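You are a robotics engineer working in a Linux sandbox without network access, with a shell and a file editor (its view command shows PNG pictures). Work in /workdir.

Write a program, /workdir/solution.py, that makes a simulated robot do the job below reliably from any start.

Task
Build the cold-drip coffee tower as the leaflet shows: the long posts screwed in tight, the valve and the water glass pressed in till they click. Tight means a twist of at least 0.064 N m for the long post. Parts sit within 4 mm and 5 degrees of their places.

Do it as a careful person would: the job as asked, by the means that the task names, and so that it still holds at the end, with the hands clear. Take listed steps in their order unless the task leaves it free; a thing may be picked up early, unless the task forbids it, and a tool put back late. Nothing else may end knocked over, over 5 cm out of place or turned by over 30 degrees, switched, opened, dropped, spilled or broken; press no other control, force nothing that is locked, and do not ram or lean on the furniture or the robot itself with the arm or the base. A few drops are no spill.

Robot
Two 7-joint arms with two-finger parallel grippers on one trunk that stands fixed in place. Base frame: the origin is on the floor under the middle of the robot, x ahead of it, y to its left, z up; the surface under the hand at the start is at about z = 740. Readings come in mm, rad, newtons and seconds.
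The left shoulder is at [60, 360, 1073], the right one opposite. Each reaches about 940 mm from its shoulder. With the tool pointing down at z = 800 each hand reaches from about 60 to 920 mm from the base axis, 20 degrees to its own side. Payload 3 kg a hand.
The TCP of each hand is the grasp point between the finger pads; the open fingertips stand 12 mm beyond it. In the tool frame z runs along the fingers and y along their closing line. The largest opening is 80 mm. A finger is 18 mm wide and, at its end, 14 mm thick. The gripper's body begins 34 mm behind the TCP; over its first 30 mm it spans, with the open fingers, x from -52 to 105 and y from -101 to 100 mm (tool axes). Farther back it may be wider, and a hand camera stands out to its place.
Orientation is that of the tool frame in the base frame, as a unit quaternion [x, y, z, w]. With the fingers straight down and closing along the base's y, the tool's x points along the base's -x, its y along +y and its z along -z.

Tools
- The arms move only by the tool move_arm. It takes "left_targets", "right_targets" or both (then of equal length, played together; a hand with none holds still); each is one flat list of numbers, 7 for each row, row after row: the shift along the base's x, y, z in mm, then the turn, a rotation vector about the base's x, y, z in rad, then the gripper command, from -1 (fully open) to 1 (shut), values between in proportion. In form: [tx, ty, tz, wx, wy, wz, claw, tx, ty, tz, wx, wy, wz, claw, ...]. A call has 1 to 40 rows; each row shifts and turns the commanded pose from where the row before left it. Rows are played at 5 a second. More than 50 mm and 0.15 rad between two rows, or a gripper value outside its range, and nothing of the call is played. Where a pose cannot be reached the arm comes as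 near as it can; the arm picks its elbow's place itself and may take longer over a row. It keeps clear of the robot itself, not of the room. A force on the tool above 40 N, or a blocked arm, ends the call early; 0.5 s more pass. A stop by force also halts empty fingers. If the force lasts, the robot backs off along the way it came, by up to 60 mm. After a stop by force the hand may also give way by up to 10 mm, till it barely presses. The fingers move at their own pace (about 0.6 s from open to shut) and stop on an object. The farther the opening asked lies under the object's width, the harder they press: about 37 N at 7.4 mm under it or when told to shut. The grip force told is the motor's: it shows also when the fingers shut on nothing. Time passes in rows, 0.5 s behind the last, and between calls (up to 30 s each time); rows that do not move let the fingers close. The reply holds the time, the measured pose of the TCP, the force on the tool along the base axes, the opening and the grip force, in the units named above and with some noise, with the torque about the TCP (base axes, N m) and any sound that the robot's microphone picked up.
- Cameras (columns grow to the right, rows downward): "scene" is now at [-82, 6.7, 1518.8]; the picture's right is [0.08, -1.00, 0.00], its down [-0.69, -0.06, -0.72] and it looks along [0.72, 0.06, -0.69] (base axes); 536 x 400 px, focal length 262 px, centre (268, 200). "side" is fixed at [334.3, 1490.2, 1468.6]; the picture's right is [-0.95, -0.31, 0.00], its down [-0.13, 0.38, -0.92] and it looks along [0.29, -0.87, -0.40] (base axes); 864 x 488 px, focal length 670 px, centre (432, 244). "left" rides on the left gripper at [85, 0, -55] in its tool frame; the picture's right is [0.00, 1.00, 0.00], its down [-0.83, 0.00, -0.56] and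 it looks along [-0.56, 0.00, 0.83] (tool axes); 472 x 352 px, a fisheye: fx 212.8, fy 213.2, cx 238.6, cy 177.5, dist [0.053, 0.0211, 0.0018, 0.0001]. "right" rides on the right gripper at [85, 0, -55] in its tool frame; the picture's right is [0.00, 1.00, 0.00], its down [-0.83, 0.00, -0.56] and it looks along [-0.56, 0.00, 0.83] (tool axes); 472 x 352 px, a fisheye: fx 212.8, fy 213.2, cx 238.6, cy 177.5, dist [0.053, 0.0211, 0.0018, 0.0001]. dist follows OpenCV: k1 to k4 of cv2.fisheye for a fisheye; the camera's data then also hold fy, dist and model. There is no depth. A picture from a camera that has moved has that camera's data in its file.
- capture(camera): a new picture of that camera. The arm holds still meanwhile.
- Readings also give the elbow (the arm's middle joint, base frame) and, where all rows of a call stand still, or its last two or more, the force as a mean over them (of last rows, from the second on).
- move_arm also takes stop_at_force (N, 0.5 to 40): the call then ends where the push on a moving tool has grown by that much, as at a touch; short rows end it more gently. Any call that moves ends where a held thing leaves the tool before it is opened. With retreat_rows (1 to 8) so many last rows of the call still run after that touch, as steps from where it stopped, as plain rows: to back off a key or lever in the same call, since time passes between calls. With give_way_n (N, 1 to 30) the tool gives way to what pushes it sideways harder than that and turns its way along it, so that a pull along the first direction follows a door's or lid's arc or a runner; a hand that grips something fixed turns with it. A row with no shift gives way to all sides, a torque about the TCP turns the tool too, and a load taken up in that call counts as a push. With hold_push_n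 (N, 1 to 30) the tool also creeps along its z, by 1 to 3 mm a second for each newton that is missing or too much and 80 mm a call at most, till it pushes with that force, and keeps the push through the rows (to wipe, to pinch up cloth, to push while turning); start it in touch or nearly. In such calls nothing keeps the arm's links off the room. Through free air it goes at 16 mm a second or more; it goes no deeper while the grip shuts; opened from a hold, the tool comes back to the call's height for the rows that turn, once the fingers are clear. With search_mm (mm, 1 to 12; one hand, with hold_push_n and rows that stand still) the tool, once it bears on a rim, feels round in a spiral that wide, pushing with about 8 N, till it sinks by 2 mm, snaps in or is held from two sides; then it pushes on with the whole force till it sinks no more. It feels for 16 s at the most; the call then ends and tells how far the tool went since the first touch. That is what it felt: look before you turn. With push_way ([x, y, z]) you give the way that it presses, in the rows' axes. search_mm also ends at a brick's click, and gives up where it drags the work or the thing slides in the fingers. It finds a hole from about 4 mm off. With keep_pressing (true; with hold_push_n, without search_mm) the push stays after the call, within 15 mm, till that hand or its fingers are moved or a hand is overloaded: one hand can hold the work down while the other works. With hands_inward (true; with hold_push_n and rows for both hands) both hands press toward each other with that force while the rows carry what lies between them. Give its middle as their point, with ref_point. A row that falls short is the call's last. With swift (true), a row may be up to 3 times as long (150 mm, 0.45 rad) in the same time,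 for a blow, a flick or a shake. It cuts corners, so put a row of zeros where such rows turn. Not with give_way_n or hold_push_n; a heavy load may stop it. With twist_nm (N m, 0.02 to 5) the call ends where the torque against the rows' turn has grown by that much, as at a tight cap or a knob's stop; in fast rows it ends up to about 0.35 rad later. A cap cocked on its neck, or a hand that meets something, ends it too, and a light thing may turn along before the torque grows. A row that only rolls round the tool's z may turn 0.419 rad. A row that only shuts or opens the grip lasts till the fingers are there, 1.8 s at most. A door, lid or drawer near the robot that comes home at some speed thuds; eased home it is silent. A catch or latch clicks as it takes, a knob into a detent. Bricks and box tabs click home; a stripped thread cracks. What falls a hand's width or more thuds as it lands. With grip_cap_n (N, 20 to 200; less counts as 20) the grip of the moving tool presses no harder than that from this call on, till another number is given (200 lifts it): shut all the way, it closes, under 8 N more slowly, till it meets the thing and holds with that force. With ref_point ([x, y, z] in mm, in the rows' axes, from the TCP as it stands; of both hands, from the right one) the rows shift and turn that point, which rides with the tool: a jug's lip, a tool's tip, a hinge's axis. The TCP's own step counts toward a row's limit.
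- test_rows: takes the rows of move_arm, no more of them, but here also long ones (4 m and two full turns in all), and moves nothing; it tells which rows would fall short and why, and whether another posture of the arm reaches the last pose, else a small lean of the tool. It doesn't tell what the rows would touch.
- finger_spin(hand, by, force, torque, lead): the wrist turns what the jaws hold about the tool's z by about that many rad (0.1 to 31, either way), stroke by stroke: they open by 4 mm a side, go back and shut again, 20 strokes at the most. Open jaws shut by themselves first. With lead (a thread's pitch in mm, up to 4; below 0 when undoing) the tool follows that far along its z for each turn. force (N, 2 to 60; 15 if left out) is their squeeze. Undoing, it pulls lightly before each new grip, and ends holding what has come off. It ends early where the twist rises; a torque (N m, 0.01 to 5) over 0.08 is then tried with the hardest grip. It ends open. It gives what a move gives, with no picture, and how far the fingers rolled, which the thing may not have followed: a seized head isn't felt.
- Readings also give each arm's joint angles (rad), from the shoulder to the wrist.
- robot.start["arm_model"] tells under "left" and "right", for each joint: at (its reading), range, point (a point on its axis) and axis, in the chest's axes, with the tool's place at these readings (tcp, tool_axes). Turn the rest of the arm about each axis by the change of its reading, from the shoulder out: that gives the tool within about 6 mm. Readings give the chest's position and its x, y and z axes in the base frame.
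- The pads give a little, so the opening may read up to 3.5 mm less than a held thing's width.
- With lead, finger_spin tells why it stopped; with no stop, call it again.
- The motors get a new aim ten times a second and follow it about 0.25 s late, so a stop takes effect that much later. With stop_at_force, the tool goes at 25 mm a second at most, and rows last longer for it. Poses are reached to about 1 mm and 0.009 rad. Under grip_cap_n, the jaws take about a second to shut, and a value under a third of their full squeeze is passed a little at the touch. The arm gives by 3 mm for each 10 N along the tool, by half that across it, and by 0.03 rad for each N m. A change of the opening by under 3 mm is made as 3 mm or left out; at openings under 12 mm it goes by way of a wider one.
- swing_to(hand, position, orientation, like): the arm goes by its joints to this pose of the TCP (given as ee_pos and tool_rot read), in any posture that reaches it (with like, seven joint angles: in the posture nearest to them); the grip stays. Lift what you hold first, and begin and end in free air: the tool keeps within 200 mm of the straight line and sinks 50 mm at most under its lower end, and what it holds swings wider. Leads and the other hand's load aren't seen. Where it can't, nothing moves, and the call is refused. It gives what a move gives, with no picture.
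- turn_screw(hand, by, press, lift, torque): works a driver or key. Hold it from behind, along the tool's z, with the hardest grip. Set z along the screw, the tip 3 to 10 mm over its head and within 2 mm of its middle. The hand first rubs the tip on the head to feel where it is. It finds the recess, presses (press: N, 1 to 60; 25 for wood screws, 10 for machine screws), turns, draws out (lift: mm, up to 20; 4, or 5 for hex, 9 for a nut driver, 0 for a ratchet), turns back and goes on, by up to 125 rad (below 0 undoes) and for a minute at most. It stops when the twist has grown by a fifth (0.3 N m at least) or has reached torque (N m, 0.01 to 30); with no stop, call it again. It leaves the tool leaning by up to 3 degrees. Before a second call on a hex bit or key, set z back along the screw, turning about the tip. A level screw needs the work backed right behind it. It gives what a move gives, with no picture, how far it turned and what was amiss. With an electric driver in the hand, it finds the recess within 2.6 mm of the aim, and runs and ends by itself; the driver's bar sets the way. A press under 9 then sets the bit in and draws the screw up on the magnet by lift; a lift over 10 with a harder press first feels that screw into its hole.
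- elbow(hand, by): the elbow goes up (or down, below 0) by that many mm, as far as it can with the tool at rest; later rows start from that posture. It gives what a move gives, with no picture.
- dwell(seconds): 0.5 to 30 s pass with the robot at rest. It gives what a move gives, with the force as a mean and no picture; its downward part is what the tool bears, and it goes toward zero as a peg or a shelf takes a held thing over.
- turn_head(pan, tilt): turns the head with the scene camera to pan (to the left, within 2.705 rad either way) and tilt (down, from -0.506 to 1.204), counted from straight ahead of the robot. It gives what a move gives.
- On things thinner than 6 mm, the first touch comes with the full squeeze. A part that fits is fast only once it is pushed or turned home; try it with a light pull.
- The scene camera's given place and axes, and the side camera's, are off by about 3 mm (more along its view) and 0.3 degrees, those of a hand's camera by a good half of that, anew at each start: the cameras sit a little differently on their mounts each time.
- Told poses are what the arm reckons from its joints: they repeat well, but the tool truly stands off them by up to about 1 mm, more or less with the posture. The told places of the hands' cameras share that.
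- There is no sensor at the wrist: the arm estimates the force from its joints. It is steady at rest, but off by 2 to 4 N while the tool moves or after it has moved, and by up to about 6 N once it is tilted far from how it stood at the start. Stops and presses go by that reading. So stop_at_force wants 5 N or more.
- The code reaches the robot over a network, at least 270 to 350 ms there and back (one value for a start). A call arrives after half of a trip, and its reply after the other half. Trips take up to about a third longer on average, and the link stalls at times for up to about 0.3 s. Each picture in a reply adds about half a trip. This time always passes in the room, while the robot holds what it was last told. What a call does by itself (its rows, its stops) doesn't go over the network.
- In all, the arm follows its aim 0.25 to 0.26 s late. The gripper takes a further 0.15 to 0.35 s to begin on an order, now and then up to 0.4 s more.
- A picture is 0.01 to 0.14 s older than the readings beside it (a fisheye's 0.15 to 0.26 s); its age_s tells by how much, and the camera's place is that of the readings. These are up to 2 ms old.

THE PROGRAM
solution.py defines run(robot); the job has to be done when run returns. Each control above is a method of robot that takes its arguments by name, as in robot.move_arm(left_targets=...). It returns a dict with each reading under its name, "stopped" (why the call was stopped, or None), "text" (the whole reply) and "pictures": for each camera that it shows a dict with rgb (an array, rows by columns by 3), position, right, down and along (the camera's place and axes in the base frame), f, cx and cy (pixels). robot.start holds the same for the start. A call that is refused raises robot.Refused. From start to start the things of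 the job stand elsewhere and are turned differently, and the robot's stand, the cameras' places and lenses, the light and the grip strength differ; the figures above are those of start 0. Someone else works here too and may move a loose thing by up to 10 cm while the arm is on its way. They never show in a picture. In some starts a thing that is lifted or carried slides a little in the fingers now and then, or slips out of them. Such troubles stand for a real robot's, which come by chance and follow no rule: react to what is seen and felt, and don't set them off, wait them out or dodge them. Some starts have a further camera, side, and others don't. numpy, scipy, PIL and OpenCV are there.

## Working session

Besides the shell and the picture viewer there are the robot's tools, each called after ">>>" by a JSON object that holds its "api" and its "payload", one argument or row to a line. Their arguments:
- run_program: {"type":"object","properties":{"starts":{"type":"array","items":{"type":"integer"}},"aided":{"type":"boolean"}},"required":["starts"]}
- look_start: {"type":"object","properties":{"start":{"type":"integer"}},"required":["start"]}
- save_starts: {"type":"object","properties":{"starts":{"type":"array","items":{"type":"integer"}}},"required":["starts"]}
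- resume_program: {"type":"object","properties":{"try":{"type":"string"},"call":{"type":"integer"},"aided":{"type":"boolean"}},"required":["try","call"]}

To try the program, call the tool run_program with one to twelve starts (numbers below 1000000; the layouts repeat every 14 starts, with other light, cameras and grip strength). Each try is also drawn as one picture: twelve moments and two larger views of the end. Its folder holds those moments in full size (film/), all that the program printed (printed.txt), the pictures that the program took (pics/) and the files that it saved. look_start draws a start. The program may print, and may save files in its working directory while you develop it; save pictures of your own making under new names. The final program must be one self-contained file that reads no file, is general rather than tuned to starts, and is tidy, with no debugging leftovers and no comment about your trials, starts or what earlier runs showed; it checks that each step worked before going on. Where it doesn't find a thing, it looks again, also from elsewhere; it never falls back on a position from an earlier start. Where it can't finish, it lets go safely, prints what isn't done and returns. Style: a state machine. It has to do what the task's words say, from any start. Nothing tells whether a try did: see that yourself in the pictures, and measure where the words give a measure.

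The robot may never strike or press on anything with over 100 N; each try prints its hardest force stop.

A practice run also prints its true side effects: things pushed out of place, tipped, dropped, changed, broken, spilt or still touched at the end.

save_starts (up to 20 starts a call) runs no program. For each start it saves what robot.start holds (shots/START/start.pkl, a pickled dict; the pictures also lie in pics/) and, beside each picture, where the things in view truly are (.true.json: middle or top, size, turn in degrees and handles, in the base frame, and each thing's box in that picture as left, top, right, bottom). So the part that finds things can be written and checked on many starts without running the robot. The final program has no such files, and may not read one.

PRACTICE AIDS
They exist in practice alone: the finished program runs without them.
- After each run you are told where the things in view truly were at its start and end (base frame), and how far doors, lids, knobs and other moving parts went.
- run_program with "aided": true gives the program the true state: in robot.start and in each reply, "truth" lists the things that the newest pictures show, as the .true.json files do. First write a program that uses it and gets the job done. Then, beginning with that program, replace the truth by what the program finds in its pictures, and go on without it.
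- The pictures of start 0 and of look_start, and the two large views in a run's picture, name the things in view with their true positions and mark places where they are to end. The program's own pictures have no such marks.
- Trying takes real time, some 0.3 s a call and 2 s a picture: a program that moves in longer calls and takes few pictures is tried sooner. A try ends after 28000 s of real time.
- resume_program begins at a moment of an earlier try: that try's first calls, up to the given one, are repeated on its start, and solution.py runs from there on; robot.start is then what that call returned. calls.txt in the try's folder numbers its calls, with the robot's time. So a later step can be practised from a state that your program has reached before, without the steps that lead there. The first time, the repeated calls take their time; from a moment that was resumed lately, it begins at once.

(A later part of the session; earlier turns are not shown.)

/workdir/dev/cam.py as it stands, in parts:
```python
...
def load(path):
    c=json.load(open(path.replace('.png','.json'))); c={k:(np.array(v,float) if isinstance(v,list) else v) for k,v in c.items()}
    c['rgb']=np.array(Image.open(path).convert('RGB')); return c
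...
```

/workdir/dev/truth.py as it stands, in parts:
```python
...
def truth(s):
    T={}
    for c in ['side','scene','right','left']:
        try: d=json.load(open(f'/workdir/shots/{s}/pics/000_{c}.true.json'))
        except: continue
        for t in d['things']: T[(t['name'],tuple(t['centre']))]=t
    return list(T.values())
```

```bash
cd /workdir; cat src/s4_world.py dev/lab.py dev/render.py dev/t3.py dev/par.sh dev/gmm.py
```

```text
# ------------------------------------------------------------------------------------------------- world

PARTS = {'base': BASE, 'flask': FLASK, 'long post 1': LONG_POST, 'long post 2': LONG_POST, 'long post 3': LONG_POST,
         'cup shelf': CUP_SHELF, 'grounds cup': CUP, 'drip screen': SCREEN, 'short post 1': SHORT_POST,
         'short post 2': SHORT_POST, 'short post 3': SHORT_POST, 'top shelf': TOP_SHELF, 'valve': VALVE,
         'water glass': WATER_GLASS, 'lid': LID}
DISCS = ['base', 'cup shelf', 'top shelf']
GLASSWARE = ['flask', 'grounds cup', 'water glass']
TELLTALE = {BASE: WALNUT, CUP_SHELF: WALNUT, TOP_SHELF: WALNUT, LID: WALNUT, FLASK: GLASS, CUP: GLASS,
            WATER_GLASS: GLASS, SCREEN: STEEL, VALVE: BLACK, LONG_POST: BRASS, SHORT_POST: BRASS}
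FLAT = (6, 6, 0.01, 1e-4, 1e-4, 0.1)
SURE = 0.4


def level(T, height):
    return frame((T[0, 3], T[1, 3], height), axes(Z, T[:3, 0]))


def clash(a, b):
    """Whether two things claim much the same room."""
    if norm(a.middle - b.middle) > a.model.radius + b.model.radius:
        return False
    a, b = sorted((a, b), key=lambda thing: thing.model.radius)
    gaps = b.distance(place(a.T, a.model.surface(6)))
    return np.mean(gaps < 2) > 0.2 or gaps.min() < -8 or (a.model.radius > 45 and norm(a.middle - b.middle) < 40)


class World:
    """Where things are, as far as it is known."""

    def __init__(self):
        self.things = {}

    def __getitem__(self, name):
        return self.things[name]

    def put(self, thing):
        self.things[thing.name] = thing

    def others(self, *names):
        return [thing for name, thing in self.things.items() if name not in names]

    def find(self, names, views, around=None, within=150):
        """Searches the table, or the part of it near a point, for these parts. Gives those not found."""
        for name in names:
            self.things.pop(name, None)
        points = grid(span(500, 1050, 8), span(-650, 750, 8), TABLE_Z + np.array([8, 22, 36, 50]))
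        if around is not None:
            points = points[norm(points[:, :2] - around[:2], axis=1) < within]
        known, spots, options = self.others(), {}, []
        for name in names:
            model = PARTS[name]
            large, material = model.radius > 75, TELLTALE[model]
            if material not in spots:
                share = share_of(material, points, views, known, 61 if large else 5)
                spots[material] = peaks(points, share, 5 if large else 8, 90 if large else 32)
            found = sorted(candidates(Thing(name, model), spots[material], views, known, large), key=lambda c: -c[0])
            options.append([c for c in found if c[0] > SURE and not any(clash(c[1], t) for t in known)][:4] + [(0, None)])
        for choice in sorted(product(*options), key=lambda choice: -sum(sureness for sureness, _ in choice)):
            things = [thing for _, thing in choice if thing]
            if not any(clash(a, b) for a, b in combinations(things, 2)):
                break
        for thing in things:
            self.put(thing)
        self.debug = getattr(self, 'debug', []) + [[(round(q, 2), t.name, t.middle.round().tolist()) for q, t in o[:3] if t] for o in options]  # DEBUG
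        return [name for name in names if name not in self.things]

    def refit(self, name, views, spread=LOOSE):
        """Fits a known thing anew. Gives it at its new pose, and how sure that is."""
        others = self.others(name)
        near, covers = best_views(self[name].middle, views, others, 6)
        if not near:
            return self[name], 0
        thing, found = fit(self[name], near, others, spread)
        return thing, quality(thing, found, near, covers) if name in PARTS else found

    def find_fixtures(self, views):
        """Places the boards under their shelves, calibrates the cameras by them, and finds table and leaflet."""
        self.put(self['base'].at(level(self['base'].T, TABLE_Z)))
        for name, model, shelf in (('post board', POST_BOARD, 'cup shelf'), ('glass board', GLASS_BOARD, 'top shelf')):
            seat = frame(SHELF_SEATS[PARTS[shelf]])
            self.put(self[shelf].at(level(self[shelf].T, TABLE_Z + seat[2, 3])))
            near, covers = best_views(self[shelf].middle, views, self.others(), 6)
            starts = frame(self[shelf].T[:3, 3], turn(Z, np.radians([0, 90, 180, 270]))) @ inv(seat)
            pose, _ = max((slide(model, T, (12, 12, 0.25), near, self.others()) for T in starts), key=lambda r: r[1])
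            self.put(Thing(name, model, pose))
            self.put(self.refit(name, views, FLAT)[0])
            for kind, seats in POST_SEATS.items() if model is POST_BOARD else ():
                for post_name, at in zip([n for n in PARTS if PARTS[n] is kind], seats):
                    self.put(Thing(post_name, kind, self[name].T @ frame(at)))
        flat = DISCS + ['post board', 'glass board']
        for eye in {view.eye for view in views}:
            calibrate([view for view in views if view.eye is eye], [self[name] for name in flat], self.others())
        for name in flat:
            self.put(self.refit(name, views, FLAT)[0])
        x, y, _ = self['base'].middle
        table, _ = slide(TABLE, frame((x - 170, y, TABLE_Z)), (60, 80, 0.03), views, self.others())
        starts = frame(table[:3, 3] + grid([430], [-300, 0, 300], [0]), table[:3, :3] @ LEAFLET_LEAN)
        leaflet, _ = max((slide(LEAFLET, T, (60, 90, 0.12), views, self.others()) for T in starts), key=lambda r: r[1])
        self.put(Thing('table', TABLE, table))
        self.put(Thing('leaflet', LEAFLET, leaflet))

    def understand(self, views):
        """Finds everything in views of the whole table. Gives the names of the parts that are missing."""
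        self.things = {}
        if self.find(DISCS, views):
            return [name for name in PARTS if name not in self.things]
        self.find_fixtures(views)
        astray = []
        for name in (name for name in PARTS if 'post' in name):
            thing, sureness = self.refit(name, views, (3, 3, 0.5, 0.03, 0.03, 0.01))
            self.put(thing)
            if sureness < SURE:
                astray.append(name)
        groups = [GLASSWARE, ['valve'], ['drip screen'], ['lid']] + [[name] for name in astray]
        return [name for group in groups for name in self.find(group, views)]


"""offline helpers: exec the src modules into one namespace"""
import glob,pickle,sys,time,os
sys.path.insert(0,'/workdir/dev')
for f in sorted(glob.glob('/workdir/src/s*.py')):
    exec(compile(open(f).read(),f,'exec'),globals())
from mont import montage
from truth import truth
np.set_printoptions(suppress=True,precision=2,linewidth=170)
def L(r): return pickle.load(open('/workdir/runs/%s/pics.pkl'%r,'rb'))
MODELS={'tower base':BASE,'cup shelf':CUP_SHELF,'top shelf':TOP_SHELF,'long post':LONG_POST,'short post':SHORT_POST,'coffee flask':FLASK,'grounds cup':CUP,'drip screen':SCREEN,'drip valve':VALVE,'water glass':WATER_GLASS,'walnut lid':LID}
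from lab import *
def material_at(thing,P):
    Pl=(P-thing.T[:3,3])@thing.T[:3,:3]
    r=[s.probe(Pl-at) for s,at in thing.model.pieces]
    d=np.array([x[0] for x in r]); m=np.array([x[1] for x in r])
    d=np.abs(d); 
    for k,(s,at) in enumerate(thing.model.pieces):
        if k and isinstance(s,Round) and s.a[:,1].max()==0: d[k]-=0.7
    return m[d.argmin(0),np.arange(len(P))]
def labels(view,things):
    depth=view.eye.hand_depth(view.gap).copy(); lab=np.where(depth<FAR,-2,-1); who=np.full(len(lab),-1)
    T=view.T
    for k,t in enumerate(things):
        i,d,_=view.trace(t); near=d<depth[i]; i,d=i[near],d[near]
        depth[i]=d; who[i]=k; lab[i]=material_at(t,T[:3,3]+view.eye.rays[i]@T[:3,:3].T*(d[:,None]-0.6))
    return lab.reshape(view.eye.shape),who.reshape(view.eye.shape),depth.reshape(view.eye.shape)
def overlay(view,things,zoom=2,others=None,gain=1.25,box=None):
    im=cv2.resize(np.clip(view.rgb*gain,0,255).astype(np.uint8),None,fx=zoom,fy=zoom,interpolation=cv2.INTER_CUBIC)
    for t in things:
        if t.T is None: continue
        cover=view.cover([o for o in (others if others is not None else things) if o.name!=t.name and o.T is not None and o.model not in (TABLE,)])
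        eye=(inv(t.T)@view.T)[:3,3]
        P=place(t.T,t.model.edges(eye,max(1.5,3*norm(eye-t.model.middle)/213))[0]); uv,d=view.project(P)
        ok=cover[0][view.pixel(uv,2)]>d-4
        for u,v in ((uv[ok]+.5)*zoom-.5): cv2.circle(im,(int(round(u)),int(round(v))),0 if zoom<3 else 1,(0,255,255),-1)
    return im
def crop(view,thing,things,size=300,zoom=4):
    uv,d=view.project(thing.middle); r=max(18,int(thing.model.radius/d*213*1.35))
    zoom=max(1,round(size/(2*r)))
    im=overlay(view,[thing],zoom,things); im=np.pad(im,((2000,2000),(2000,2000),(0,0)))
    u,v=np.clip((uv*zoom).astype(int),-1000,1000+472*zoom-1500 if False else 472*zoom+500)+2000; r*=zoom
    return cv2.resize(im[v-r:v+r,u-r:u+r],(size,size),interpolation=cv2.INTER_AREA)
def views_of(P,gap=80):
    eyes={}; V=[]
    for p in P:
        if p['cam'] not in('left','right'): continue
        e=eyes.setdefault(p['cam'],None) or Eye(p); eyes[p['cam']]=e
        v=View(p,e,p.get('gap',p['read'].get(p['cam']+'_finger_gap',gap))); v.hand=p['cam']; v.truth=p.get('truth'); v.tag=p.get('tag'); V.append(v)
    return V,eyes
def from_truth(t,az=0.0):
    m=MODELS[t['name']]; tilt=np.radians(t['tilt'])
    if t['tilt']==0: R=turn(Z,np.radians(t['yaw']+{'top shelf':150}.get(t['name'],90)))
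    else: R=turn(Z,az)@turn(Y,tilt)
    return Thing(t['name']+str(t['centre'][:2]) if 'post' in t['name'] else t['name'],m,frame(np.array(t['centre'])-R@m.middle,R))
def fixtures(things):
    T={t.name:t for t in things}; out=[]
    for n,m,k in (('cup shelf',POST_BOARD,0),('top shelf',GLASS_BOARD,-60)):
        s=T[n]; R=s.T[:3,:3]@turn(Z,np.radians(k)); out.append(Thing(n+' board',m,frame(s.T[:3,3]-R@SHELF_SEATS[s.model],R)))
    return out

TN={'base':'tower base','flask':'coffee flask','valve':'drip valve','lid':'walnut lid'}
def compare(w,tt,quiet=False):
    out=[]
    for n,m in PARTS.items():
        if n not in w.things: out.append(n+' MISSING'); continue
        x=w[n]; c=[t for t in tt if t['name']==TN.get(n,n.rstrip(' 123'))]
        if not c: continue
        t=min(c,key=lambda t:norm(x.middle-t['centre'])); e=x.middle-t['centre']; dt=np.degrees(angle_between(x.axis,Z))-t['tilt']
        if norm(e)>quiet or abs(dt)>max(3,quiet): out.append('%s %s %+.0f'%(n,np.round(e,1),dt))
    return out
from render import *
for s in map(int,sys.argv[1:]):
    V,eyes=views_of(L('006_start%d'%s)); t0=time.time()
    for e in eyes.values(): balance([v for v in V if v.eye is e])
    w=World(); miss=w.understand(V)
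    print(s,'%.1fs'%(time.time()-t0),miss,[np.r_[(CAMERA@e.fix)[:3,3]-CAMERA[:3,3],np.degrees(rotvec(e.fix[:3,:3]))].round(1).tolist() for e in eyes.values()],*[(w[n].T[:2,3].round().tolist(),round(np.degrees(heading(w[n].T[:3,0])))) for n in('table','leaflet') if n in w.things])
    print('    ','; '.join(compare(w,truth(s),6)))
    pickle.dump(({n:t.T for n,t in w.things.items()},{h:(e.fix,e.table_colour) for h,e in eyes.items()}),open('/workdir/v/world%d.pkl'%s,'wb'))
#!/bin/bash
# par.sh script "args1" "args2"
cd /workdir/dev; export OMP_NUM_THREADS=1 OPENBLAS_NUM_THREADS=1
(python3 $1 $2 > ../v/o1 2>&1 & python3 $1 $3 > ../v/o2 2>&1; wait); cat ../v/o1 ../v/o2 | sed 's/  */ /g'
import numpy as np,re
NAMES='WOOD BIRCH WALNUT BRASS GLASS STEEL WHITE BLACK FLOOR CLOTH'.split()
def em(x,k,floor=np.array([.16,.07,.018])):
    rng=np.random.default_rng(0); x=x[rng.choice(len(x),min(len(x),30000),replace=False)]
    best=None
    for rep in range(4):
        mu=x[rng.choice(len(x),k)].copy(); sd=np.tile(x.std(0)+floor,(k,1)); w=np.ones(k)/k
        for it in range(50):
            d=(((x[:,None]-mu)/sd)**2).sum(-1); p=w/sd.prod(1)*(1+d/8)**-5.5+1e-12
            r=p/p.sum(1,keepdims=True); u=r*11/(8+d)
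            w=r.mean(0); mu=(u.T@x)/u.sum(0)[:,None]
            sd=np.sqrt((u[:,:,None]*(x[:,None]-mu)**2).sum(0)/r.sum(0)[:,None]+floor**2*.3); sd=np.maximum(sd,floor)
        ll=np.log(p.sum(1)).mean()
        if best is None or ll>best[0]: best=ll,np.c_[w,mu,sd][np.argsort(-w)]
    return best[1]
def write(mix):
    s='COLOURS = {\n'
    for m,n in enumerate(NAMES):
        items=['(%.2f, %.2f, %.2f, %.3f, %.2f, %.2f, %.3f)'%tuple(r) for r in mix[m]]
        head='    %s: ['%n; lines=[', '.join(items[i:i+2]) for i in range(0,len(items),2)]
        s+=head+(',\n'+' '*len(head)).join(lines)+'],\n'
    s+='}\n'
    f='/workdir/src/s3_vision.py'; t=open(f).read()
    t=re.sub(r'COLOURS = \{.*?\}\n',lambda m:s,t,count=1,flags=re.S); open(f,'w').write(t); print(s)
if __name__=='__main__':
    R=np.load('/workdir/v/samples0.npy'); mix={}
    for m,k in {0:3,1:2,2:3,3:3,4:2,5:3,8:2}.items(): mix[m]=em(R[R[:,3]==m][:,:3],k)
    mix[6]=[[1,.2,.15,.04,.25,.12,.03]]; mix[7]=[[1,-1.7,.35,0,.3,.3,.06]]; mix[9]=[[1,-.7,1.0,-.3,.35,.3,.1]]
    write(mix)
```

```bash
cd /workdir; cat dev/kin.py dev/lib0.py dev/lib1.py dev/truth.py dev/mont.py dev/e8.py; ls runs; ls v | head -100; python3 -c "
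import sys; sys.path.insert(0,'dev')
from truth import truth
for t in truth(0): print(t)
"
```

```text
def turn(axis, angle):
    """Rotation matrices about one unit axis, for an array of angles."""
    k = np.array([[0, -axis[2], axis[1]], [axis[2], 0, -axis[0]], [-axis[1], axis[0], 0]])
    angle = np.asarray(angle, float)[..., None, None]
    return np.eye(3) + np.sin(angle) * k + (1 - np.cos(angle)) * (k @ k)


def mul(R, v):
    return (R @ np.asarray(v, float)[..., None])[..., 0]


def angle_about(axis, u, v):
    """The turn about axis that takes u towards v."""
    return np.arctan2(np.cross(u, v) @ axis, (u * v).sum(-1) - (u @ axis) * (v @ axis))


def two_turns(a, b, u, v, sign):
    """Angles with turn(a) turn(b) u = v, and whether there are any."""
    c, n = a @ b, np.cross(a, b)
    x = (c * (u @ b) - v @ a) / (c * c - 1)
    y = (c * (v @ a) - u @ b) / (c * c - 1)
    rest = ((u * u).sum(-1) - x * x - y * y - 2 * x * y * c) / (n @ n)
    mid = x[..., None] * a + y[..., None] * b + (sign * np.sqrt(np.maximum(rest, 0)))[..., None] * n
    return angle_about(a, mid, v), angle_about(b, u, mid), rest >= 0


class Arm:
    """Kinematics of one arm: a ball shoulder, an elbow, a two-axis wrist and the tool's roll."""

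    def __init__(self, model, chest, chest_axes):
        C = np.array(chest_axes, float).T
        self.at = np.array(model['at'])
        self.low, self.high = np.array(model['range']).T
        self.point = np.array(model['point']) @ C.T + chest
        self.axis = np.array([unit(a) for a in model['axis']]) @ C.T
        self.tcp = C @ model['tcp'] + chest
        self.tool = Rot.from_matrix(C @ np.array(model['tool_axes']).T).as_matrix()
        self.shoulder = self.point[0]

    def forward(self, q):
        """TCP, tool axes and the joints' points for joint angles (..., 7)."""
        q = np.asarray(q, float) - self.at
        R, t, points = np.eye(3), np.zeros(q.shape[:-1] + (3,)), []
        for i in range(7):
            points.append(mul(R, self.point[i]) + t)
            R = R @ turn(self.axis[i], q[..., i])
            t = points[-1] - mul(R, self.point[i])
        return mul(R, self.tcp) + t, R @ self.tool, np.stack(points, -2)

    def inverse(self, p, R, rolls):
        """Joint angles (..., n, 7) for poses (...) at each of the last joint's angles; nan where none."""
        ax, pt, s, w = self.axis, self.point, self.shoulder, self.point[4]
        rolls = np.asarray(rolls, float)
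        branch = np.array([[1, 1], [1, -1], [-1, 1], [-1, -1]]).repeat(rolls.shape[-1], 0)
        d7 = np.tile(rolls, 4) - self.at[6]
        G = (R @ self.tool.T)[..., None, :, :]
        R6 = G @ turn(ax[6], -d7)
        flange = p[..., None, :] + mul(G, pt[6] - self.tcp)
        wrist = flange + mul(R6, w - pt[6])
        u, v = w - pt[3], s - pt[3]
        cos = (u @ u + v @ v - ((wrist - s) ** 2).sum(-1)) / (2 * norm(u) * norm(v))
        bend = angle_about(ax[3], u, v)
        d4 = bend - np.sign(bend) * np.arccos(np.clip(cos, -1, 1))
        R4 = turn(ax[3], d4)
        back = pt[3] + mul(R4.swapaxes(-1, -2), v) - w
        d5, d6, ok5 = two_turns(ax[4], ax[5], mul(R6.swapaxes(-1, -2), s - wrist), back, branch[:, 0])
        R3 = R6 @ (R4 @ turn(ax[4], d5) @ turn(ax[5], d6)).swapaxes(-1, -2)
        upper = mul(R3, ax[2])
        d1, d2, ok1 = two_turns(ax[0], ax[1], np.broadcast_to(ax[2], upper.shape), upper, branch[:, 1])
        d3 = angle_about(ax[2], ax[1], mul((turn(ax[0], d1) @ turn(ax[1], d2)).swapaxes(-1, -2) @ R3, ax[1]))
        q = np.stack(np.broadcast_arrays(d1, d2, d3, d4, d5, d6, d7), -1) + self.at
        mid = (self.low + self.high) / 2
        q = (q - mid + np.pi) % (2 * np.pi) - np.pi + mid
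        ok = (np.abs(cos) <= 1) & ok5 & ok1 & (q > self.low).all(-1) & (q < self.high).all(-1)
        return np.where(ok[..., None], q, np.nan)
import numpy as np, math, pickle, time, os
from scipy.spatial.transform import Rotation as Rot
def unit(v):
    v=np.asarray(v,float); return v/np.linalg.norm(v)
DOWN=np.array([[-1.,0,0],[0,1,0],[0,0,-1]])
def Rz(a): return Rot.from_rotvec([0,0,a]).as_matrix()
def RV(v): return Rot.from_rotvec(v).as_matrix()
CAM_P=np.array([85.,0,-55]); CAM_ALONG=unit([-0.5625,0,0.8268]); CAM_RIGHT=np.array([0,1.,0]); CAM_DOWN=np.cross(CAM_ALONG,CAM_RIGHT)
class Bot:
    def __init__(s,robot):
        s.r=robot; s.last=robot.start; s.claw={'left':-1,'right':-1}; s.pics=[]
    def pose(s,h):
        return np.array(s.last[h+'_ee_pos'],float), Rot.from_quat(s.last[h+'_tool_rot']).as_matrix()
    def call(s,name,**k):
        r=getattr(s.r,name)(**k)
        if 'left_ee_pos' in r: s.last=r
        return r
    def rows(s,h,p,R,step=45,ang=0.14,claw=None):
        p0,R0=s.pose(h)
        d=np.asarray(p,float)-p0; w=Rot.from_matrix(R@R0.T).as_rotvec()
        n=max(1,int(math.ceil(max(np.linalg.norm(d)/step,np.linalg.norm(w)/ang))))
        c=s.claw[h] if claw is None else claw
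        return [list(d/n)+list(w/n)+[c]]*n
    def go(s,h,p,R,step=45,ang=0.14,claw=None,**k):
        if claw is not None: s.claw[h]=claw
        rows=s.rows(h,p,R,step,ang)
        for i in range(0,len(rows),40):
            r=s.call('move_arm',**{h+'_targets':[float(x) for row in rows[i:i+40] for x in row]},**k)
            if r['stopped']: print('stopped',r['stopped']); break
        q,Q=s.pose(h)
        e=np.linalg.norm(q-p); a=Rot.from_matrix(Q@R.T).magnitude()
        if e>2 or a>0.02: print('off',h,np.round(p),np.round(q-p,1),round(a,3))
        return r
    def cam_pose(s,target,along,dist,right=(0,1,0)):
        along=unit(along); right=np.asarray(right,float); right=unit(right-along*(right@along)); down=np.cross(along,right)
        R=np.c_[right,down,along]@np.c_[CAM_RIGHT,CAM_DOWN,CAM_ALONG].T
        return np.asarray(target,float)-along*dist-R@CAM_P, R
    def snap(s,cam,tag=''):
        r=s.call('capture',camera=cam); pic=r['pictures'][cam]
        pic=dict(pic); pic['tag']=tag; pic['cam']=cam; pic['truth']=r.get('truth'); pic['read']={k:v for k,v in s.last.items() if k not in('pictures','truth','arm_model')}
        s.pics.append(pic); return pic
    def save(s,name='pics.pkl'):
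        pickle.dump(s.pics,open(name,'wb'))
    def go2(s,pl,Rl,pr,Rr):
        a=s.rows('left',pl,Rl); b=s.rows('right',pr,Rr); n=max(len(a),len(b))
        f=lambda r:[float(x*len(r)/n) for x in r[0][:6]]+[r[0][6]]
        r=s.call('move_arm',left_targets=f(a)*n+[0]*6+[a[0][6]],right_targets=f(b)*n+[0]*6+[b[0][6]])
        if r['stopped']: print('stopped',r['stopped'])
from numpy.linalg import norm
def setup(robot):
    b=Bot(robot); st=robot.start
    b.arm={h:Arm(st['arm_model'][h],np.array(st['chest position']),st['chest axes']) for h in('left','right')}
    return b
def posture(b,h,p,R):
    a=b.arm[h]; Q=a.inverse(np.array(p,float),R,np.linspace(-3.6,2.05,114)); Q=Q[np.isfinite(Q[:,0])]
    if not len(Q): return None
    pts=a.forward(Q)[2]; m=np.minimum(Q-a.low,a.high-Q)
    cost=(np.maximum(0.5-m,0)**2).sum(-1)*8+(Q[:,2]-0.3)**2+0.2*Q[:,0]**2+0.1*np.abs(Q-b.last[h+'_joint angles']).sum(-1)
    return Q[np.argmin(cost)]
def swing(b,h,p,R):
    q=posture(b,h,p,R); t0=b.last['time']
    if q is None: print('no ik',p); return False
    try: r=b.call('swing_to',hand=h,position=[float(x) for x in p],orientation=[float(x) for x in Rot.from_matrix(R).as_quat()],like=[float(x) for x in q])
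    except b.r.Refused as e: print('refused',e); return False
    P,Q=b.pose(h)
    if r['stopped'] or norm(P-p)>2: print('swing',round(r['time']-t0,1),r['stopped'],np.round(P-p,1),round(Rot.from_matrix(Q@R.T).magnitude(),3),np.round(q,2),np.round(np.array(r[h+'_joint angles'])-q,2))
    return True
def show(tag,r,h='left'):
    L=[l.replace(h+'_','') for l in r['text'].split('\n') if not l.startswith(('right' if h=='left' else 'left','chest','head','truth','stopped')) and 'elbow' not in l and 'joint' not in l]
    print('##',tag,'|',r['stopped'],'|',' ; '.join(L))
def rows(b,h,n,d,w=(0,0,0),**k):
    return b.call('move_arm',**{h+'_targets':[float(x) for x in (list(d)+list(w)+[b.claw[h]])*n]},**k)
def tr(b,name,cam='side'):
    for t in b.snap(cam)['truth']:
        if t['name'] in name: print('   ',t['name'],t['centre'],t['yaw'],t['tilt'])
import json
def truth(s):
    T={}
    for c in ['side','scene','right','left']:
        try: d=json.load(open(f'/workdir/shots/{s}/pics/000_{c}.true.json'))
        except: continue
        for t in d['things']: T[(t['name'],tuple(t['centre']))]=t
    return list(T.values())
import sys,pickle,numpy as np
from PIL import Image, ImageDraw
def montage(ims,cols,out,labels=None):
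    w=max(i.shape[1] for i in ims);h=max(i.shape[0] for i in ims)
    W=Image.new('RGB',(w*cols,h*((len(ims)+cols-1)//cols)))
    d=ImageDraw.Draw(W)
    for k,i in enumerate(ims):
        W.paste(Image.fromarray(i),((k%cols)*w,(k//cols)*h))
        if labels: d.text(((k%cols)*w+3,(k//cols)*h+3),str(labels[k]),fill=(255,255,0))
    W.save(out)
def run(robot):
    b=setup(robot)
    T={t['name']:np.array(t['centre']) for t in robot.start['truth']}
    c=T['tower base']; h='left'
    b.go2([450,400,1020],DOWN,[450,-450,1020],DOWN)
    b.claw[h]=1; rows(b,h,1,(0,0,0))
    R=DOWN
    swing(b,h,[c[0],c[1],850],R)
    def touch(tag,xy,z0):
        b.go(h,[*xy,z0+15],R); b.go(h,[*xy,z0],R,step=10); b.call('dwell',seconds=.5)
        r=rows(b,h,14,(0,0,-1.5),stop_at_force=5); r2=b.call('dwell',seconds=1)
        print(tag,r['stopped'],r['left_ee_pos'],r2['left_ee_pos'],r2['left_contact_force'])
        rows(b,h,2,(0,0,10))
    touch('recess',c[:2],775)
    touch('top',c[:2]+[-55,0],778)
    touch('table',c[:2]+[-105,0],762)
    # grip between recess and rim, closing along x
    R=Rz(-math.pi/2)@DOWN
    b.claw[h]=-0.7; b.go(h,[c[0]-55,c[1],800],R); b.snap(h,'pre')
    b.go(h,[c[0]-55,c[1],766.5],R,step=10,stop_at_force=8)
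    b.claw[h]=1; show('close',rows(b,h,1,(0,0,0))); b.snap(h,'closed')
    b.call('dwell',seconds=1); f0=np.array(b.last['left_contact_force']); m0=np.array(b.last['left_moment'])
    show('drag',rows(b,h,8,(-10,0,0))); tr(b,['tower base'],h)
    show('turn',rows(b,h,8,(0,0,0),(0,0,.1),ref_point=[55,0,0])); tr(b,['tower base'],h)
    show('rest',b.call('dwell',seconds=1))
    rows(b,h,4,(0,0,4)); show('lifted',b.call('dwell',seconds=2)); tr(b,['tower base'],h)
    rows(b,h,4,(0,0,-4),stop_at_force=8)
    b.claw[h]=-0.7; rows(b,h,1,(0,0,0)); rows(b,h,3,(0,0,40)); tr(b,['tower base'],h)
    b.save()
002_start0
003_start0
004_start0
006_start0
006_start1
006_start10
006_start11
006_start2
006_start3
006_start4
006_start5
006_start6
006_start7
006_start8
006_start9
007_start6
008_start1
008_start10
008_start6
008_start9
009_start1
009_start2
009_start3
009_start4
009_start5
009_start6
009_start7
009_start8
010_start1
a.png
a0.png
a1.png
b.png
c.png
m0.png
m1.png
o1
o2
poses0.pkl
poses1.pkl
poses10.pkl
poses11.pkl
poses2.pkl
poses3.pkl
poses4.pkl
poses5.pkl
poses6.pkl
poses7.pkl
poses8.pkl
poses9.pkl
samples0.npy
world0.pkl
world1.pkl
world10.pkl
world11.pkl
world2.pkl
world3.pkl
world4.pkl
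world5.pkl
world6.pkl
world7.pkl
world8.pkl
world9.pkl
{'name': 'tower base', 'centre': [706.0, 111.0, 749.0], 'size': [160.0, 160.0, 18.0], 'yaw': -90.0, 'tilt': 0, 'foot_top_z': [740.0, 758.0], 'box': [30, 237, 78, 276]}
{'name': 'cup shelf', 'centre': [816.0, 497.0, 773.0], 'size': [151.0, 152.0, 22.0], 'yaw': -85.0, 'tilt': 0, 'foot_top_z': [762.0, 784.0], 'box': [141, 281, 191, 308]}
{'name': 'top shelf', 'centre': [785.0, -235.0, 774.0], 'size': [151.0, 152.0, 24.0], 'yaw': -90.0, 'tilt': 0, 'foot_top_z': [762.0, 786.0], 'box': [-11, 245, 23, 274]}
{'name': 'short post', 'centre': [776.0, 354.0, 795.0], 'size': [15.0, 15.0, 88.0], 'yaw': -85.0, 'tilt': 0, 'foot_top_z': [751.0, 839.0]}
{'name': 'short post', 'centre': [831.0, 359.0, 795.0], 'size': [15.0, 15.0, 88.0], 'yaw': -85.0, 'tilt': 0, 'foot_top_z': [751.0, 839.0], 'box': [122, 292, 132, 307]}
{'name': 'short post', 'centre': [886.0, 364.0, 795.0], 'size': [15.0, 15.0, 88.0], 'yaw': -85.0, 'tilt': 0, 'foot_top_z': [751.0, 839.0], 'box': [125, 298, 140, 316]}
{'name': 'coffee flask', 'centre': [640.0, -36.0, 782.0], 'size': [58.0, 58.0, 72.0], 'yaw': 27.0, 'tilt': 18, 'foot_top_z': [736.0, 829.0], 'box': [-3, 230, 25, 264]}
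{'name': 'grounds cup', 'centre': [640.0, -183.0, 785.0], 'size': [59.0, 59.0, 66.0], 'yaw': -90.0, 'tilt': 0, 'foot_top_z': [752.0, 818.0], 'box': [-25, 237, -8, 254]}
{'name': 'drip screen', 'centre': [609.0, -334.0, 764.0], 'size': [41.0, 41.0, 34.0], 'yaw': 106.0, 'tilt': 27, 'foot_top_z': [737.0, 790.0]}
{'name': 'walnut lid', 'centre': [652.0, 259.0, 754.0], 'size': [59.0, 59.0, 29.0], 'yaw': 118.0, 'tilt': 0, 'foot_top_z': [740.0, 769.0], 'box': [70, 244, 89, 262]}
{'name': 'long post', 'centre': [692.0, 542.0, 819.0], 'size': [15.0, 15.0, 136.0], 'yaw': -85.0, 'tilt': 0, 'foot_top_z': [751.0, 887.0], 'box': [154, 273, 178, 321]}
{'name': 'long post', 'centre': [697.0, 483.0, 819.0], 'size': [15.0, 15.0, 136.0], 'yaw': -85.0, 'tilt': 0, 'foot_top_z': [751.0, 887.0], 'box': [131, 273, 159, 319]}
{'name': 'long post', 'centre': [702.0, 423.0, 819.0], 'size': [15.0, 15.0, 136.0], 'yaw': -85.0, 'tilt': 0, 'foot_top_z': [751.0, 887.0], 'box': [119, 293, 129, 304]}
{'name': 'drip valve', 'centre': [710.0, -11.0, 752.0], 'size': [30.0, 30.0, 56.0], 'yaw': 164.0, 'tilt': 75, 'foot_top_z': [724.0, 779.0], 'box': [21, 248, 36, 261]}
{'name': 'water glass', 'centre': [783.0, -8.0, 771.0], 'size': [58.0, 58.0, 79.0], 'yaw': 104.0, 'tilt': 43, 'foot_top_z': [719.0, 824.0], 'box': [24, 258, 53, 287]}
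{'name': 'glassware board', 'centre': [730.0, -188.0, 769.0], 'size': [270.0, 280.0, 58.0], 'yaw': -90.0, 'tilt': 0, 'foot_top_z': [740.0, 798.0], 'box': [-27, 219, 48, 276]}
```

>>> {"api": "look_start", "payload": {
  "start": 4
}}

```text
time: 0.0
left_ee_pos: [301.4, 703.5, 1000.0]
left_tool_rot: [0.0, 1.0, 0.0, 0.0]
left_contact_force: [0.0, 0.0, 0.0]
left_moment: [0.0, 0.0, 0.0]
left_finger_gap: 80.0
left_grip_force: 0.0
left_joint angles: [-0.974, -0.288, 0.016, 2.581, 0.005, 0.846, -0.963]
left_elbow: [55.1, 350.9, 1399.1]
right_ee_pos: [674.5, -182.5, 1047.7]
right_tool_rot: [0.0, 1.0, 0.0, 0.0]
right_contact_force: [0.0, 0.0, 0.0]
right_moment: [0.0, 0.0, 0.0]
right_finger_gap: 80.0
right_grip_force: 0.0
right_joint angles: [0.201, 0.297, 0.089, 1.735, -0.03, 1.112, 0.3]
right_elbow: [226.1, -318.9, 1350.8]
chest position: [0.0, -0.0, 1073.0]
chest axes: [[1.0, 0.0, 0.0], [0.0, 1.0, 0.0], [0.0, 0.0, 1.0]]
head pan, tilt: [0.033, 0.784]
pictures: runs/011_start4/pics/000_scene.png, runs/011_start4/pics/000_right.png, runs/011_start4/pics/000_left.png, runs/011_start4/pics/000_side.png
```

View /workdir/runs/011_start4/pics/000_side.png

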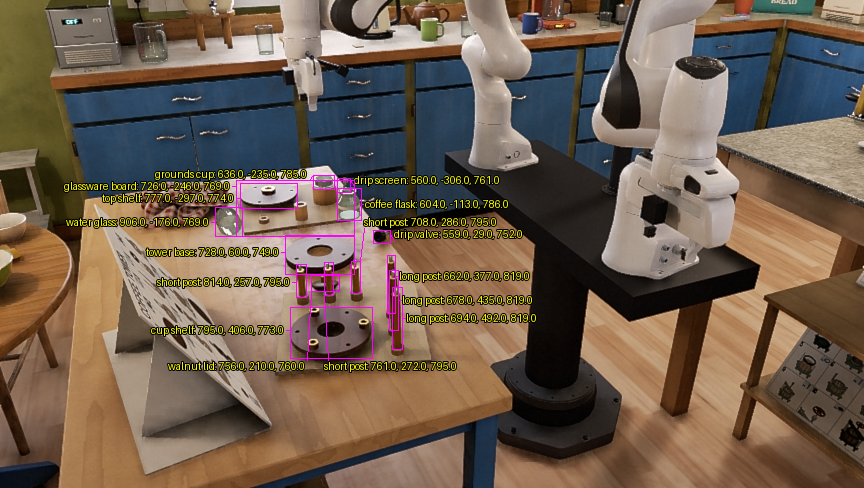

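View /workdir/runs/011_start4/pics/000_scene.png

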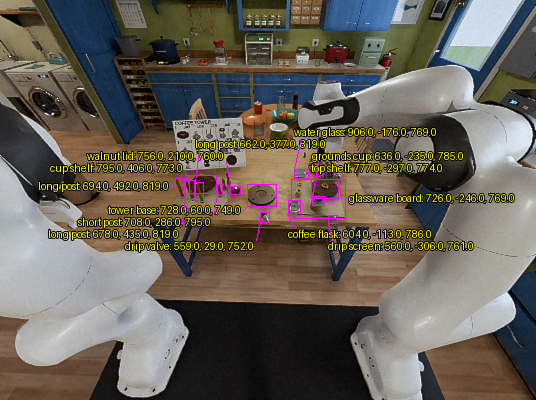

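```bash
cd /workdir; python3 -c "
import pickle,numpy as np
np.set_printoptions(suppress=True,precision=3,linewidth=170)
s=pickle.load(open('shots/0/start.pkl','rb'))
for h in ('left','right'):
    m=s['arm_model'][h]
    print(h)
    for k in m: print(k,np.array(m[k]).tolist())
print(s['text'][:1500])
"; cat dev/t2.py | head -30; grep -n "finger_spin" runs/004_start0/calls.txt | head; tail -30 runs/004_start0/printed.txt | cut -c1-400
```

```text
left
at [-1.05592, -0.25709, 0.02566, 2.60176, 0.00855, 0.79866, -1.03795]
range [[-2.86234, 2.86234], [-1.72788, 1.72788], [-2.86234, 2.86234], [0.10472, 3.03687], [-2.86234, 2.86234], [-0.57596, 3.12414], [-3.64774, 2.07694]]
point [[60.0, 360.0, 0.0], [60.0, 360.0, 0.0], [20.4, 290.0, 305.6], [61.5, 358.4, 326.6], [231.1, 644.2, 117.2], [231.1, 644.2, 117.2], [275.7, 719.8, 10.0]]
axis [[0.0, 0.0, -1.0], [-0.8704, 0.4924, 0.0], [0.1252, 0.2214, -0.9671], [-0.8579, 0.5138, 0.0065], [-0.3636, -0.6159, 0.699], [-0.8609, 0.5087, 0.0004], [0.0012, 0.0013, 1.0]]
slides [False, False, False, False, False, False, False]
tcp [275.6, 719.7, -90.0]
tool_axes [[-1.0, 0.0008, 0.0012], [0.0007, 1.0, -0.0013], [-0.0012, -0.0013, -1.0]]
right
at [0.32655, 0.23475, 0.10332, 1.786, -0.02548, 1.12207, 0.43843]
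range [[-2.86234, 2.86234], [-1.72788, 1.72788], [-2.86234, 2.86234], [0.10472, 3.03687], [-2.86234, 2.86234], [-0.57596, 3.12414], [-3.64774, 2.07694]]
point [[60.0, -360.0, 0.0], [60.0, -360.0, 0.0], [129.6, -336.4, 307.3], [202.5, -302.8, 288.2], [549.0, -142.6, 196.0], [549.0, -142.6, 196.0], [628.7, -105.2, 89.0]]
axis [[0.0, 0.0, 1.0], [-0.3208, 0.9472, 0.0], [0.2203, 0.0746, 0.9726], [-0.4141, 0.9099, 0.024], [0.8158, 0.3827, -0.4337], [-0.4243, 0.9055, 0.001], [-0.0003, 0.001, -1.0]]
slides [False, False, False, False, False, False, False]
tcp [628.7, -105.1, -11.0]
tool_axes [[-1.0, 0.0002, 0.0003], [0.0002, 1.0, 0.001], [-0.0003, 0.001, -1.0]]
time: 0.0
left_ee_pos: [275.5, 719.7, 983.1]
left_tool_rot: [0.0, 1.0, -0.001, -0.001]
left_contact_force: [0.0, 0.0, 0.0]
left_moment: [0.0, 0.0, 0.0]
left_finger_gap: 80.1
left_grip_force: 0.2
left_joint angles: [-1.056, -0.257, 0.026, 2.602, 0.009, 0.799, -1.038]
left_elbow: [62.0, 358.0, 1400.1]
right_ee_pos: [628.7, -105.1, 1062.0]
right_tool_rot: [0.0, 1.0, 0.001, 0.0]
right_contact_force: [0.0, 0.0, 0.0]
right_moment: [0.0, 0.0, 0.0]
right_finger_gap: 80.1
right_grip_force: 0.1
right_joint angles: [0.326, 0.236, 0.103, 1.785, -0.026, 1.122, 0.438]
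right_elbow: [201.8, -303.1, 1360.9]
chest position: [0.1, -0.1, 1072.9]
chest axes: [[1.0, 0.0, 0.0], [0.0, 1.0, 0.0], [0.0, 0.0, 1.0]]
head pan, tilt: [0.082, 0.764]
from render import *
KEY={FLASK:GLASS,CUP:GLASS,WATER_GLASS:GLASS,SCREEN:STEEL,VALVE:BLACK,LID:WALNUT}
def setup(s,run=None):
    V,eyes=views_of(L(run or '006_start%d'%s))
    tt=[t for t in truth(s) if t['name'] in MODELS]
    th=[from_truth(t) for t in tt if MODELS[t['name']] not in KEY]; th+=fixtures(th)
    for h,e in eyes.items():
        c=[]
        for v in V:
            if v.hand!=h: continue
            G=grid(span(610,880,10),span(-150,300,10),[740]); uv,d=v.project(G); ok=v.cover(th)[v.pixel(uv,2)]>d
            c.append(v.rgb[v.pixel(uv[ok])])
        e.table_colour=np.median(np.concatenate(c),0)/255
    return V,th,[t for t in tt if MODELS[t['name']] in KEY]
if __name__=='__main__':
  out={}
  for s in map(int,sys.argv[1:]):
    V,th,tt=setup(s); t0=time.time(); res=[]
    for t in tt:
        c=candidates(Thing(t['name'],MODELS[t['name']]),[np.array(t['centre'])],V,th)
        if not c: print(s,t['name'],'none'); continue
        q,x=c[0]; res.append(x)
        e=x.middle-t['centre']; dt=np.degrees(angle_between(x.axis,Z))-t['tilt']
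        print(s,'%-13s q=%.2f'%(t['name'],q),np.round(e,1),'tilt %d %+.0f'%(t['tilt'],dt),'az %.0f'%np.degrees(heading(x.axis)),'<<<' if norm(e)>5 or abs(dt)>8 else '')
    print(time.time()-t0)
    pickle.dump({x.name:x.T for x in res},open('/workdir/v/poses%d.pkl'%s,'wb'))
22:22 51.7 s finger_spin
24:24 82.6 s finger_spin
26:26 111.5 s finger_spin
28:28 149.0 s finger_spin
    long post [674.0, 164.0, 826.0] -85.0 1
## search | stopped: stopped in row 3 (left hand): it sank and bears again, or is held from two sides; the commanded pose is now the measured one | time: 30.3 ; left_ee_pos: [674.7, 167.3, 861.8] ; left_tool_rot: [0.003, 1.0, -0.001, 0.0] ; left_contact_force: [-0.9, 1.9, 0.3] ; left_mean force: [-0.84, -0.01, 6.68] ; left_moment: [0.08, -0.1, 0.15] ; left_finger_gap: 14.7 ; left_grip_force: 37.6 
    tower base [708.0, 116.0, 749.0] -86.0 0
    long post [692.0, 543.0, 819.0] -85.0 0
    long post [697.0, 483.0, 819.0] -85.0 0
    long post [674.0, 168.0, 820.0] -82.0 0
## spin | stopped: None | time: 51.7 ; left_ee_pos: [673.8, 168.0, 860.9] ; left_tool_rot: [1.0, -0.001, -0.003, 0.003] ; left_contact_force: [-1.2, -1.1, 0.8] ; left_mean force: [-1.23, -0.95, 0.81] ; left_moment: [0.36, -0.3, 0.19] ; left_finger_gap: 24.8 ; left_grip_force: 0.0 ; left_joint angles: [-0.405, 0.75, 0.792, 1.813, -0.674, 0.876, -2.433] ; fingers rolled: 6.283 ; strokes: 3
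{'stopped': None, 'time': 51.7, 'head pan, tilt': [0.082, 0.764], 'fingers rolled': 6.283, 'strokes': 3}
    tower base [708.0, 117.0, 749.0] -87.0 0
    long post [692.0, 543.0, 819.0] -85.0 0
    long post [697.0, 483.0, 819.0] -85.0 0
    long post [674.0, 168.0, 819.0] -80.0 0
## spin | stopped: None | time: 82.6 ; left_ee_pos: [672.6, 167.8, 860.5] ; left_tool_rot: [1.0, 0.002, -0.004, 0.0] ; left_contact_force: [-0.8, 0.9, 0.0] ; left_mean force: [-0.69, 1.05, -0.12] ; left_moment: [0.07, -0.12, 0.13] ; left_finger_gap: 24.8 ; left_grip_force: 0.1 ; left_joint angles: [-0.312, 0.695, 0.682, 1.822, -0.569, 0.841, -2.487] ; fingers rolled: 6.283 ; strokes: 3
{'stopped': None, 'time': 82.6, 'head pan, tilt': [0.082, 0.764], 'fingers rolled': 6.283, 'strokes': 3}
    tower base [708.0, 116.0, 749.0] -86.0 0
    long post [692.0, 543.0, 819.0] -85.0 0
    long post [697.0, 483.0, 819.0] -85.0 0
    long post [674.0, 168.0, 818.0] -79.0 0
## spin | stopped: None | time: 111.5 ; left_ee_pos: [671.7, 167.5, 860.2] ; left_tool_rot: [1.0, 0.002, -0.004, -0.004] ; left_contact_force: [-0.2, -1.0, 0.1] ; left_mean force: [-0.31, -0.56, 0.13] ; left_moment: [0.22, -0.11, 0.15] ; left_finger_gap: 24.8 ; left_grip_force: 0.2 ; left_joint angles: [-0.276, 0.675, 0.642, 1.826, -0.541, 0.833, -2.499] ; fingers rolled: 6.283 ; strokes: 3
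{'stopped': None, 'time': 111.5, 'head pan, tilt': [0.082, 0.764], 'fingers rolled': 6.283, 'strokes': 3}
    tower base [707.0, 117.0, 749.0] -86.0 0
    long post [692.0, 543.0, 819.0] -85.0 0
    long post [697.0, 483.0, 819.0] -85.0 0
    long post [673.0, 168.0, 816.0] -79.0 0
## spin | stopped: the twist at the wrist rose to the torque asked for | time: 149.0 ; left_ee_pos: [672.0, 167.7, 860.0] ; left_tool_rot: [0.81, 0.587, -0.001, -0.008] ; left_contact_force: [-2.1, -0.6, -1.0] ; left_mean force: [-2.26, -0.64, -1.07] ; left_moment: [0.18, -0.24, 0.15] ; left_finger_gap: 24.8 ; left_grip_force: 0.0 ; left_joint angles: [-0.061, 0.6, 0.398, 1.838, -0.33, 0.782, -1.3
{'stopped': 'the twist at the wrist rose to the torque asked for', 'time': 149.0, 'head pan, tilt': [0.082, 0.764], 'fingers rolled': 5.515, 'strokes': 4}
    tower base [707.0, 117.0, 749.0] -86.0 0
    long post [692.0, 543.0, 819.0] -85.0 0
    long post [697.0, 483.0, 819.0] -85.0 0
    long post [673.0, 168.0, 815.0] -67.0 0
```

```bash
cd /workdir/dev; python3 -c "
from lab import *
for s in range(14):
    tt=truth(s); print(s,end=': ')
    for n in ('tower base','coffee flask','grounds cup','drip screen','drip valve','water glass','walnut lid'):
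        t=[t for t in tt if t['name']==n]
        if t: t=t[0]; print(n.split()[1],[int(x) for x in t['centre']],t['tilt'],end='; ')
    print()
print([t for t in truth(4) if 'tilt' not in t])
"
```

```text
0: base [706, 111, 749] 0; flask [640, -36, 782] 18; cup [640, -183, 785] 0; screen [609, -334, 764] 27; valve [710, -11, 752] 75; glass [783, -8, 771] 43; lid [652, 259, 754] 0; 
1: base [734, 75, 749] 0; flask [654, -169, 786] 0; cup [618, -439, 773] 0; screen [592, -339, 767] 0; valve [774, -62, 752] 75; glass [923, -144, 769] 90; lid [648, 226, 760] 14; 
2: base [777, 51, 749] 0; flask [722, -136, 782] 17; cup [625, -263, 767] 80; screen [738, -436, 764] 26; valve [899, -224, 762] 75; glass [792, -117, 771] 43; lid [745, 204, 764] 0; 
3: base [735, 122, 749] 0; flask [599, -23, 782] 16; cup [620, -234, 783] 0; screen [661, -365, 757] 0; valve [577, 120, 752] 75; glass [810, -47, 779] 90; lid [889, 264, 760] 16; 
4: base [728, 60, 749] 0; flask [604, -113, 786] 0; cup [636, -235, 785] 0; screen [560, -306, 761] 18; valve [559, 29, 752] 75; glass [906, -176, 769] 90; lid [756, 210, 760] 17; 
5: base [706, 3, 749] 0; flask [697, -160, 786] 0; cup [687, -273, 785] 0; screen [643, -333, 767] 0; valve [828, -235, 762] 75; glass [897, -151, 771] 43; lid [602, 164, 754] 0; 
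6: base [739, 76, 749] 0; flask [582, 2, 776] 0; cup [659, -230, 785] 0; screen [686, -294, 767] 0; valve [623, -81, 754] 87; glass [780, -134, 779] 90; lid [624, 223, 760] 14; 
7: base [728, 77, 749] 0; flask [627, -137, 782] 17; cup [661, -403, 773] 0; screen [612, -209, 757] 0; valve [594, 56, 752] 75; glass [911, 77, 769] 90; lid [887, 237, 760] 16; 
8: base [737, -3, 749] 0; flask [672, -202, 786] 0; cup [676, -290, 785] 0; screen [615, -343, 767] 0; valve [616, -106, 752] 75; glass [915, -232, 779] 90; lid [630, 232, 764] 0; 
9: base [746, 101, 749] 0; flask [660, -149, 786] 0; cup [577, -289, 766] 80; screen [637, -376, 763] 24; valve [561, -35, 752] 75; glass [873, -113, 779] 90; lid [591, 211, 754] 0; 
10: base [690, 67, 749] 0; flask [903, -154, 786] 0; cup [571, -225, 766] 80; screen [603, -379, 762] 16; valve [812, -174, 762] 75; glass [639, -84, 769] 90; lid [592, 202, 754] 0; 
11: base [734, -13, 749] 0; flask [591, -180, 779] 8; cup [676, -410, 783] 0; screen [680, -492, 757] 0; valve [707, -120, 751] 75; glass [862, -202, 778] 92; lid [720, 166, 759] 14; 
12: base [746, 50, 749] 0; flask [646, -131, 786] 0; cup [650, -235, 785] 0; screen [635, -389, 762] 20; valve [776, -80, 752] 75; glass [886, -136, 778] 94; lid [620, 264, 764] 0; 
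13: base [778, 92, 749] 0; flask [632, -131, 786] 0; cup [676, -314, 783] 0; screen [720, -401, 757] 0; valve [698, -71, 751] 76; glass [852, -9, 769] 90; lid [635, 297, 764] 0; 
[]
```

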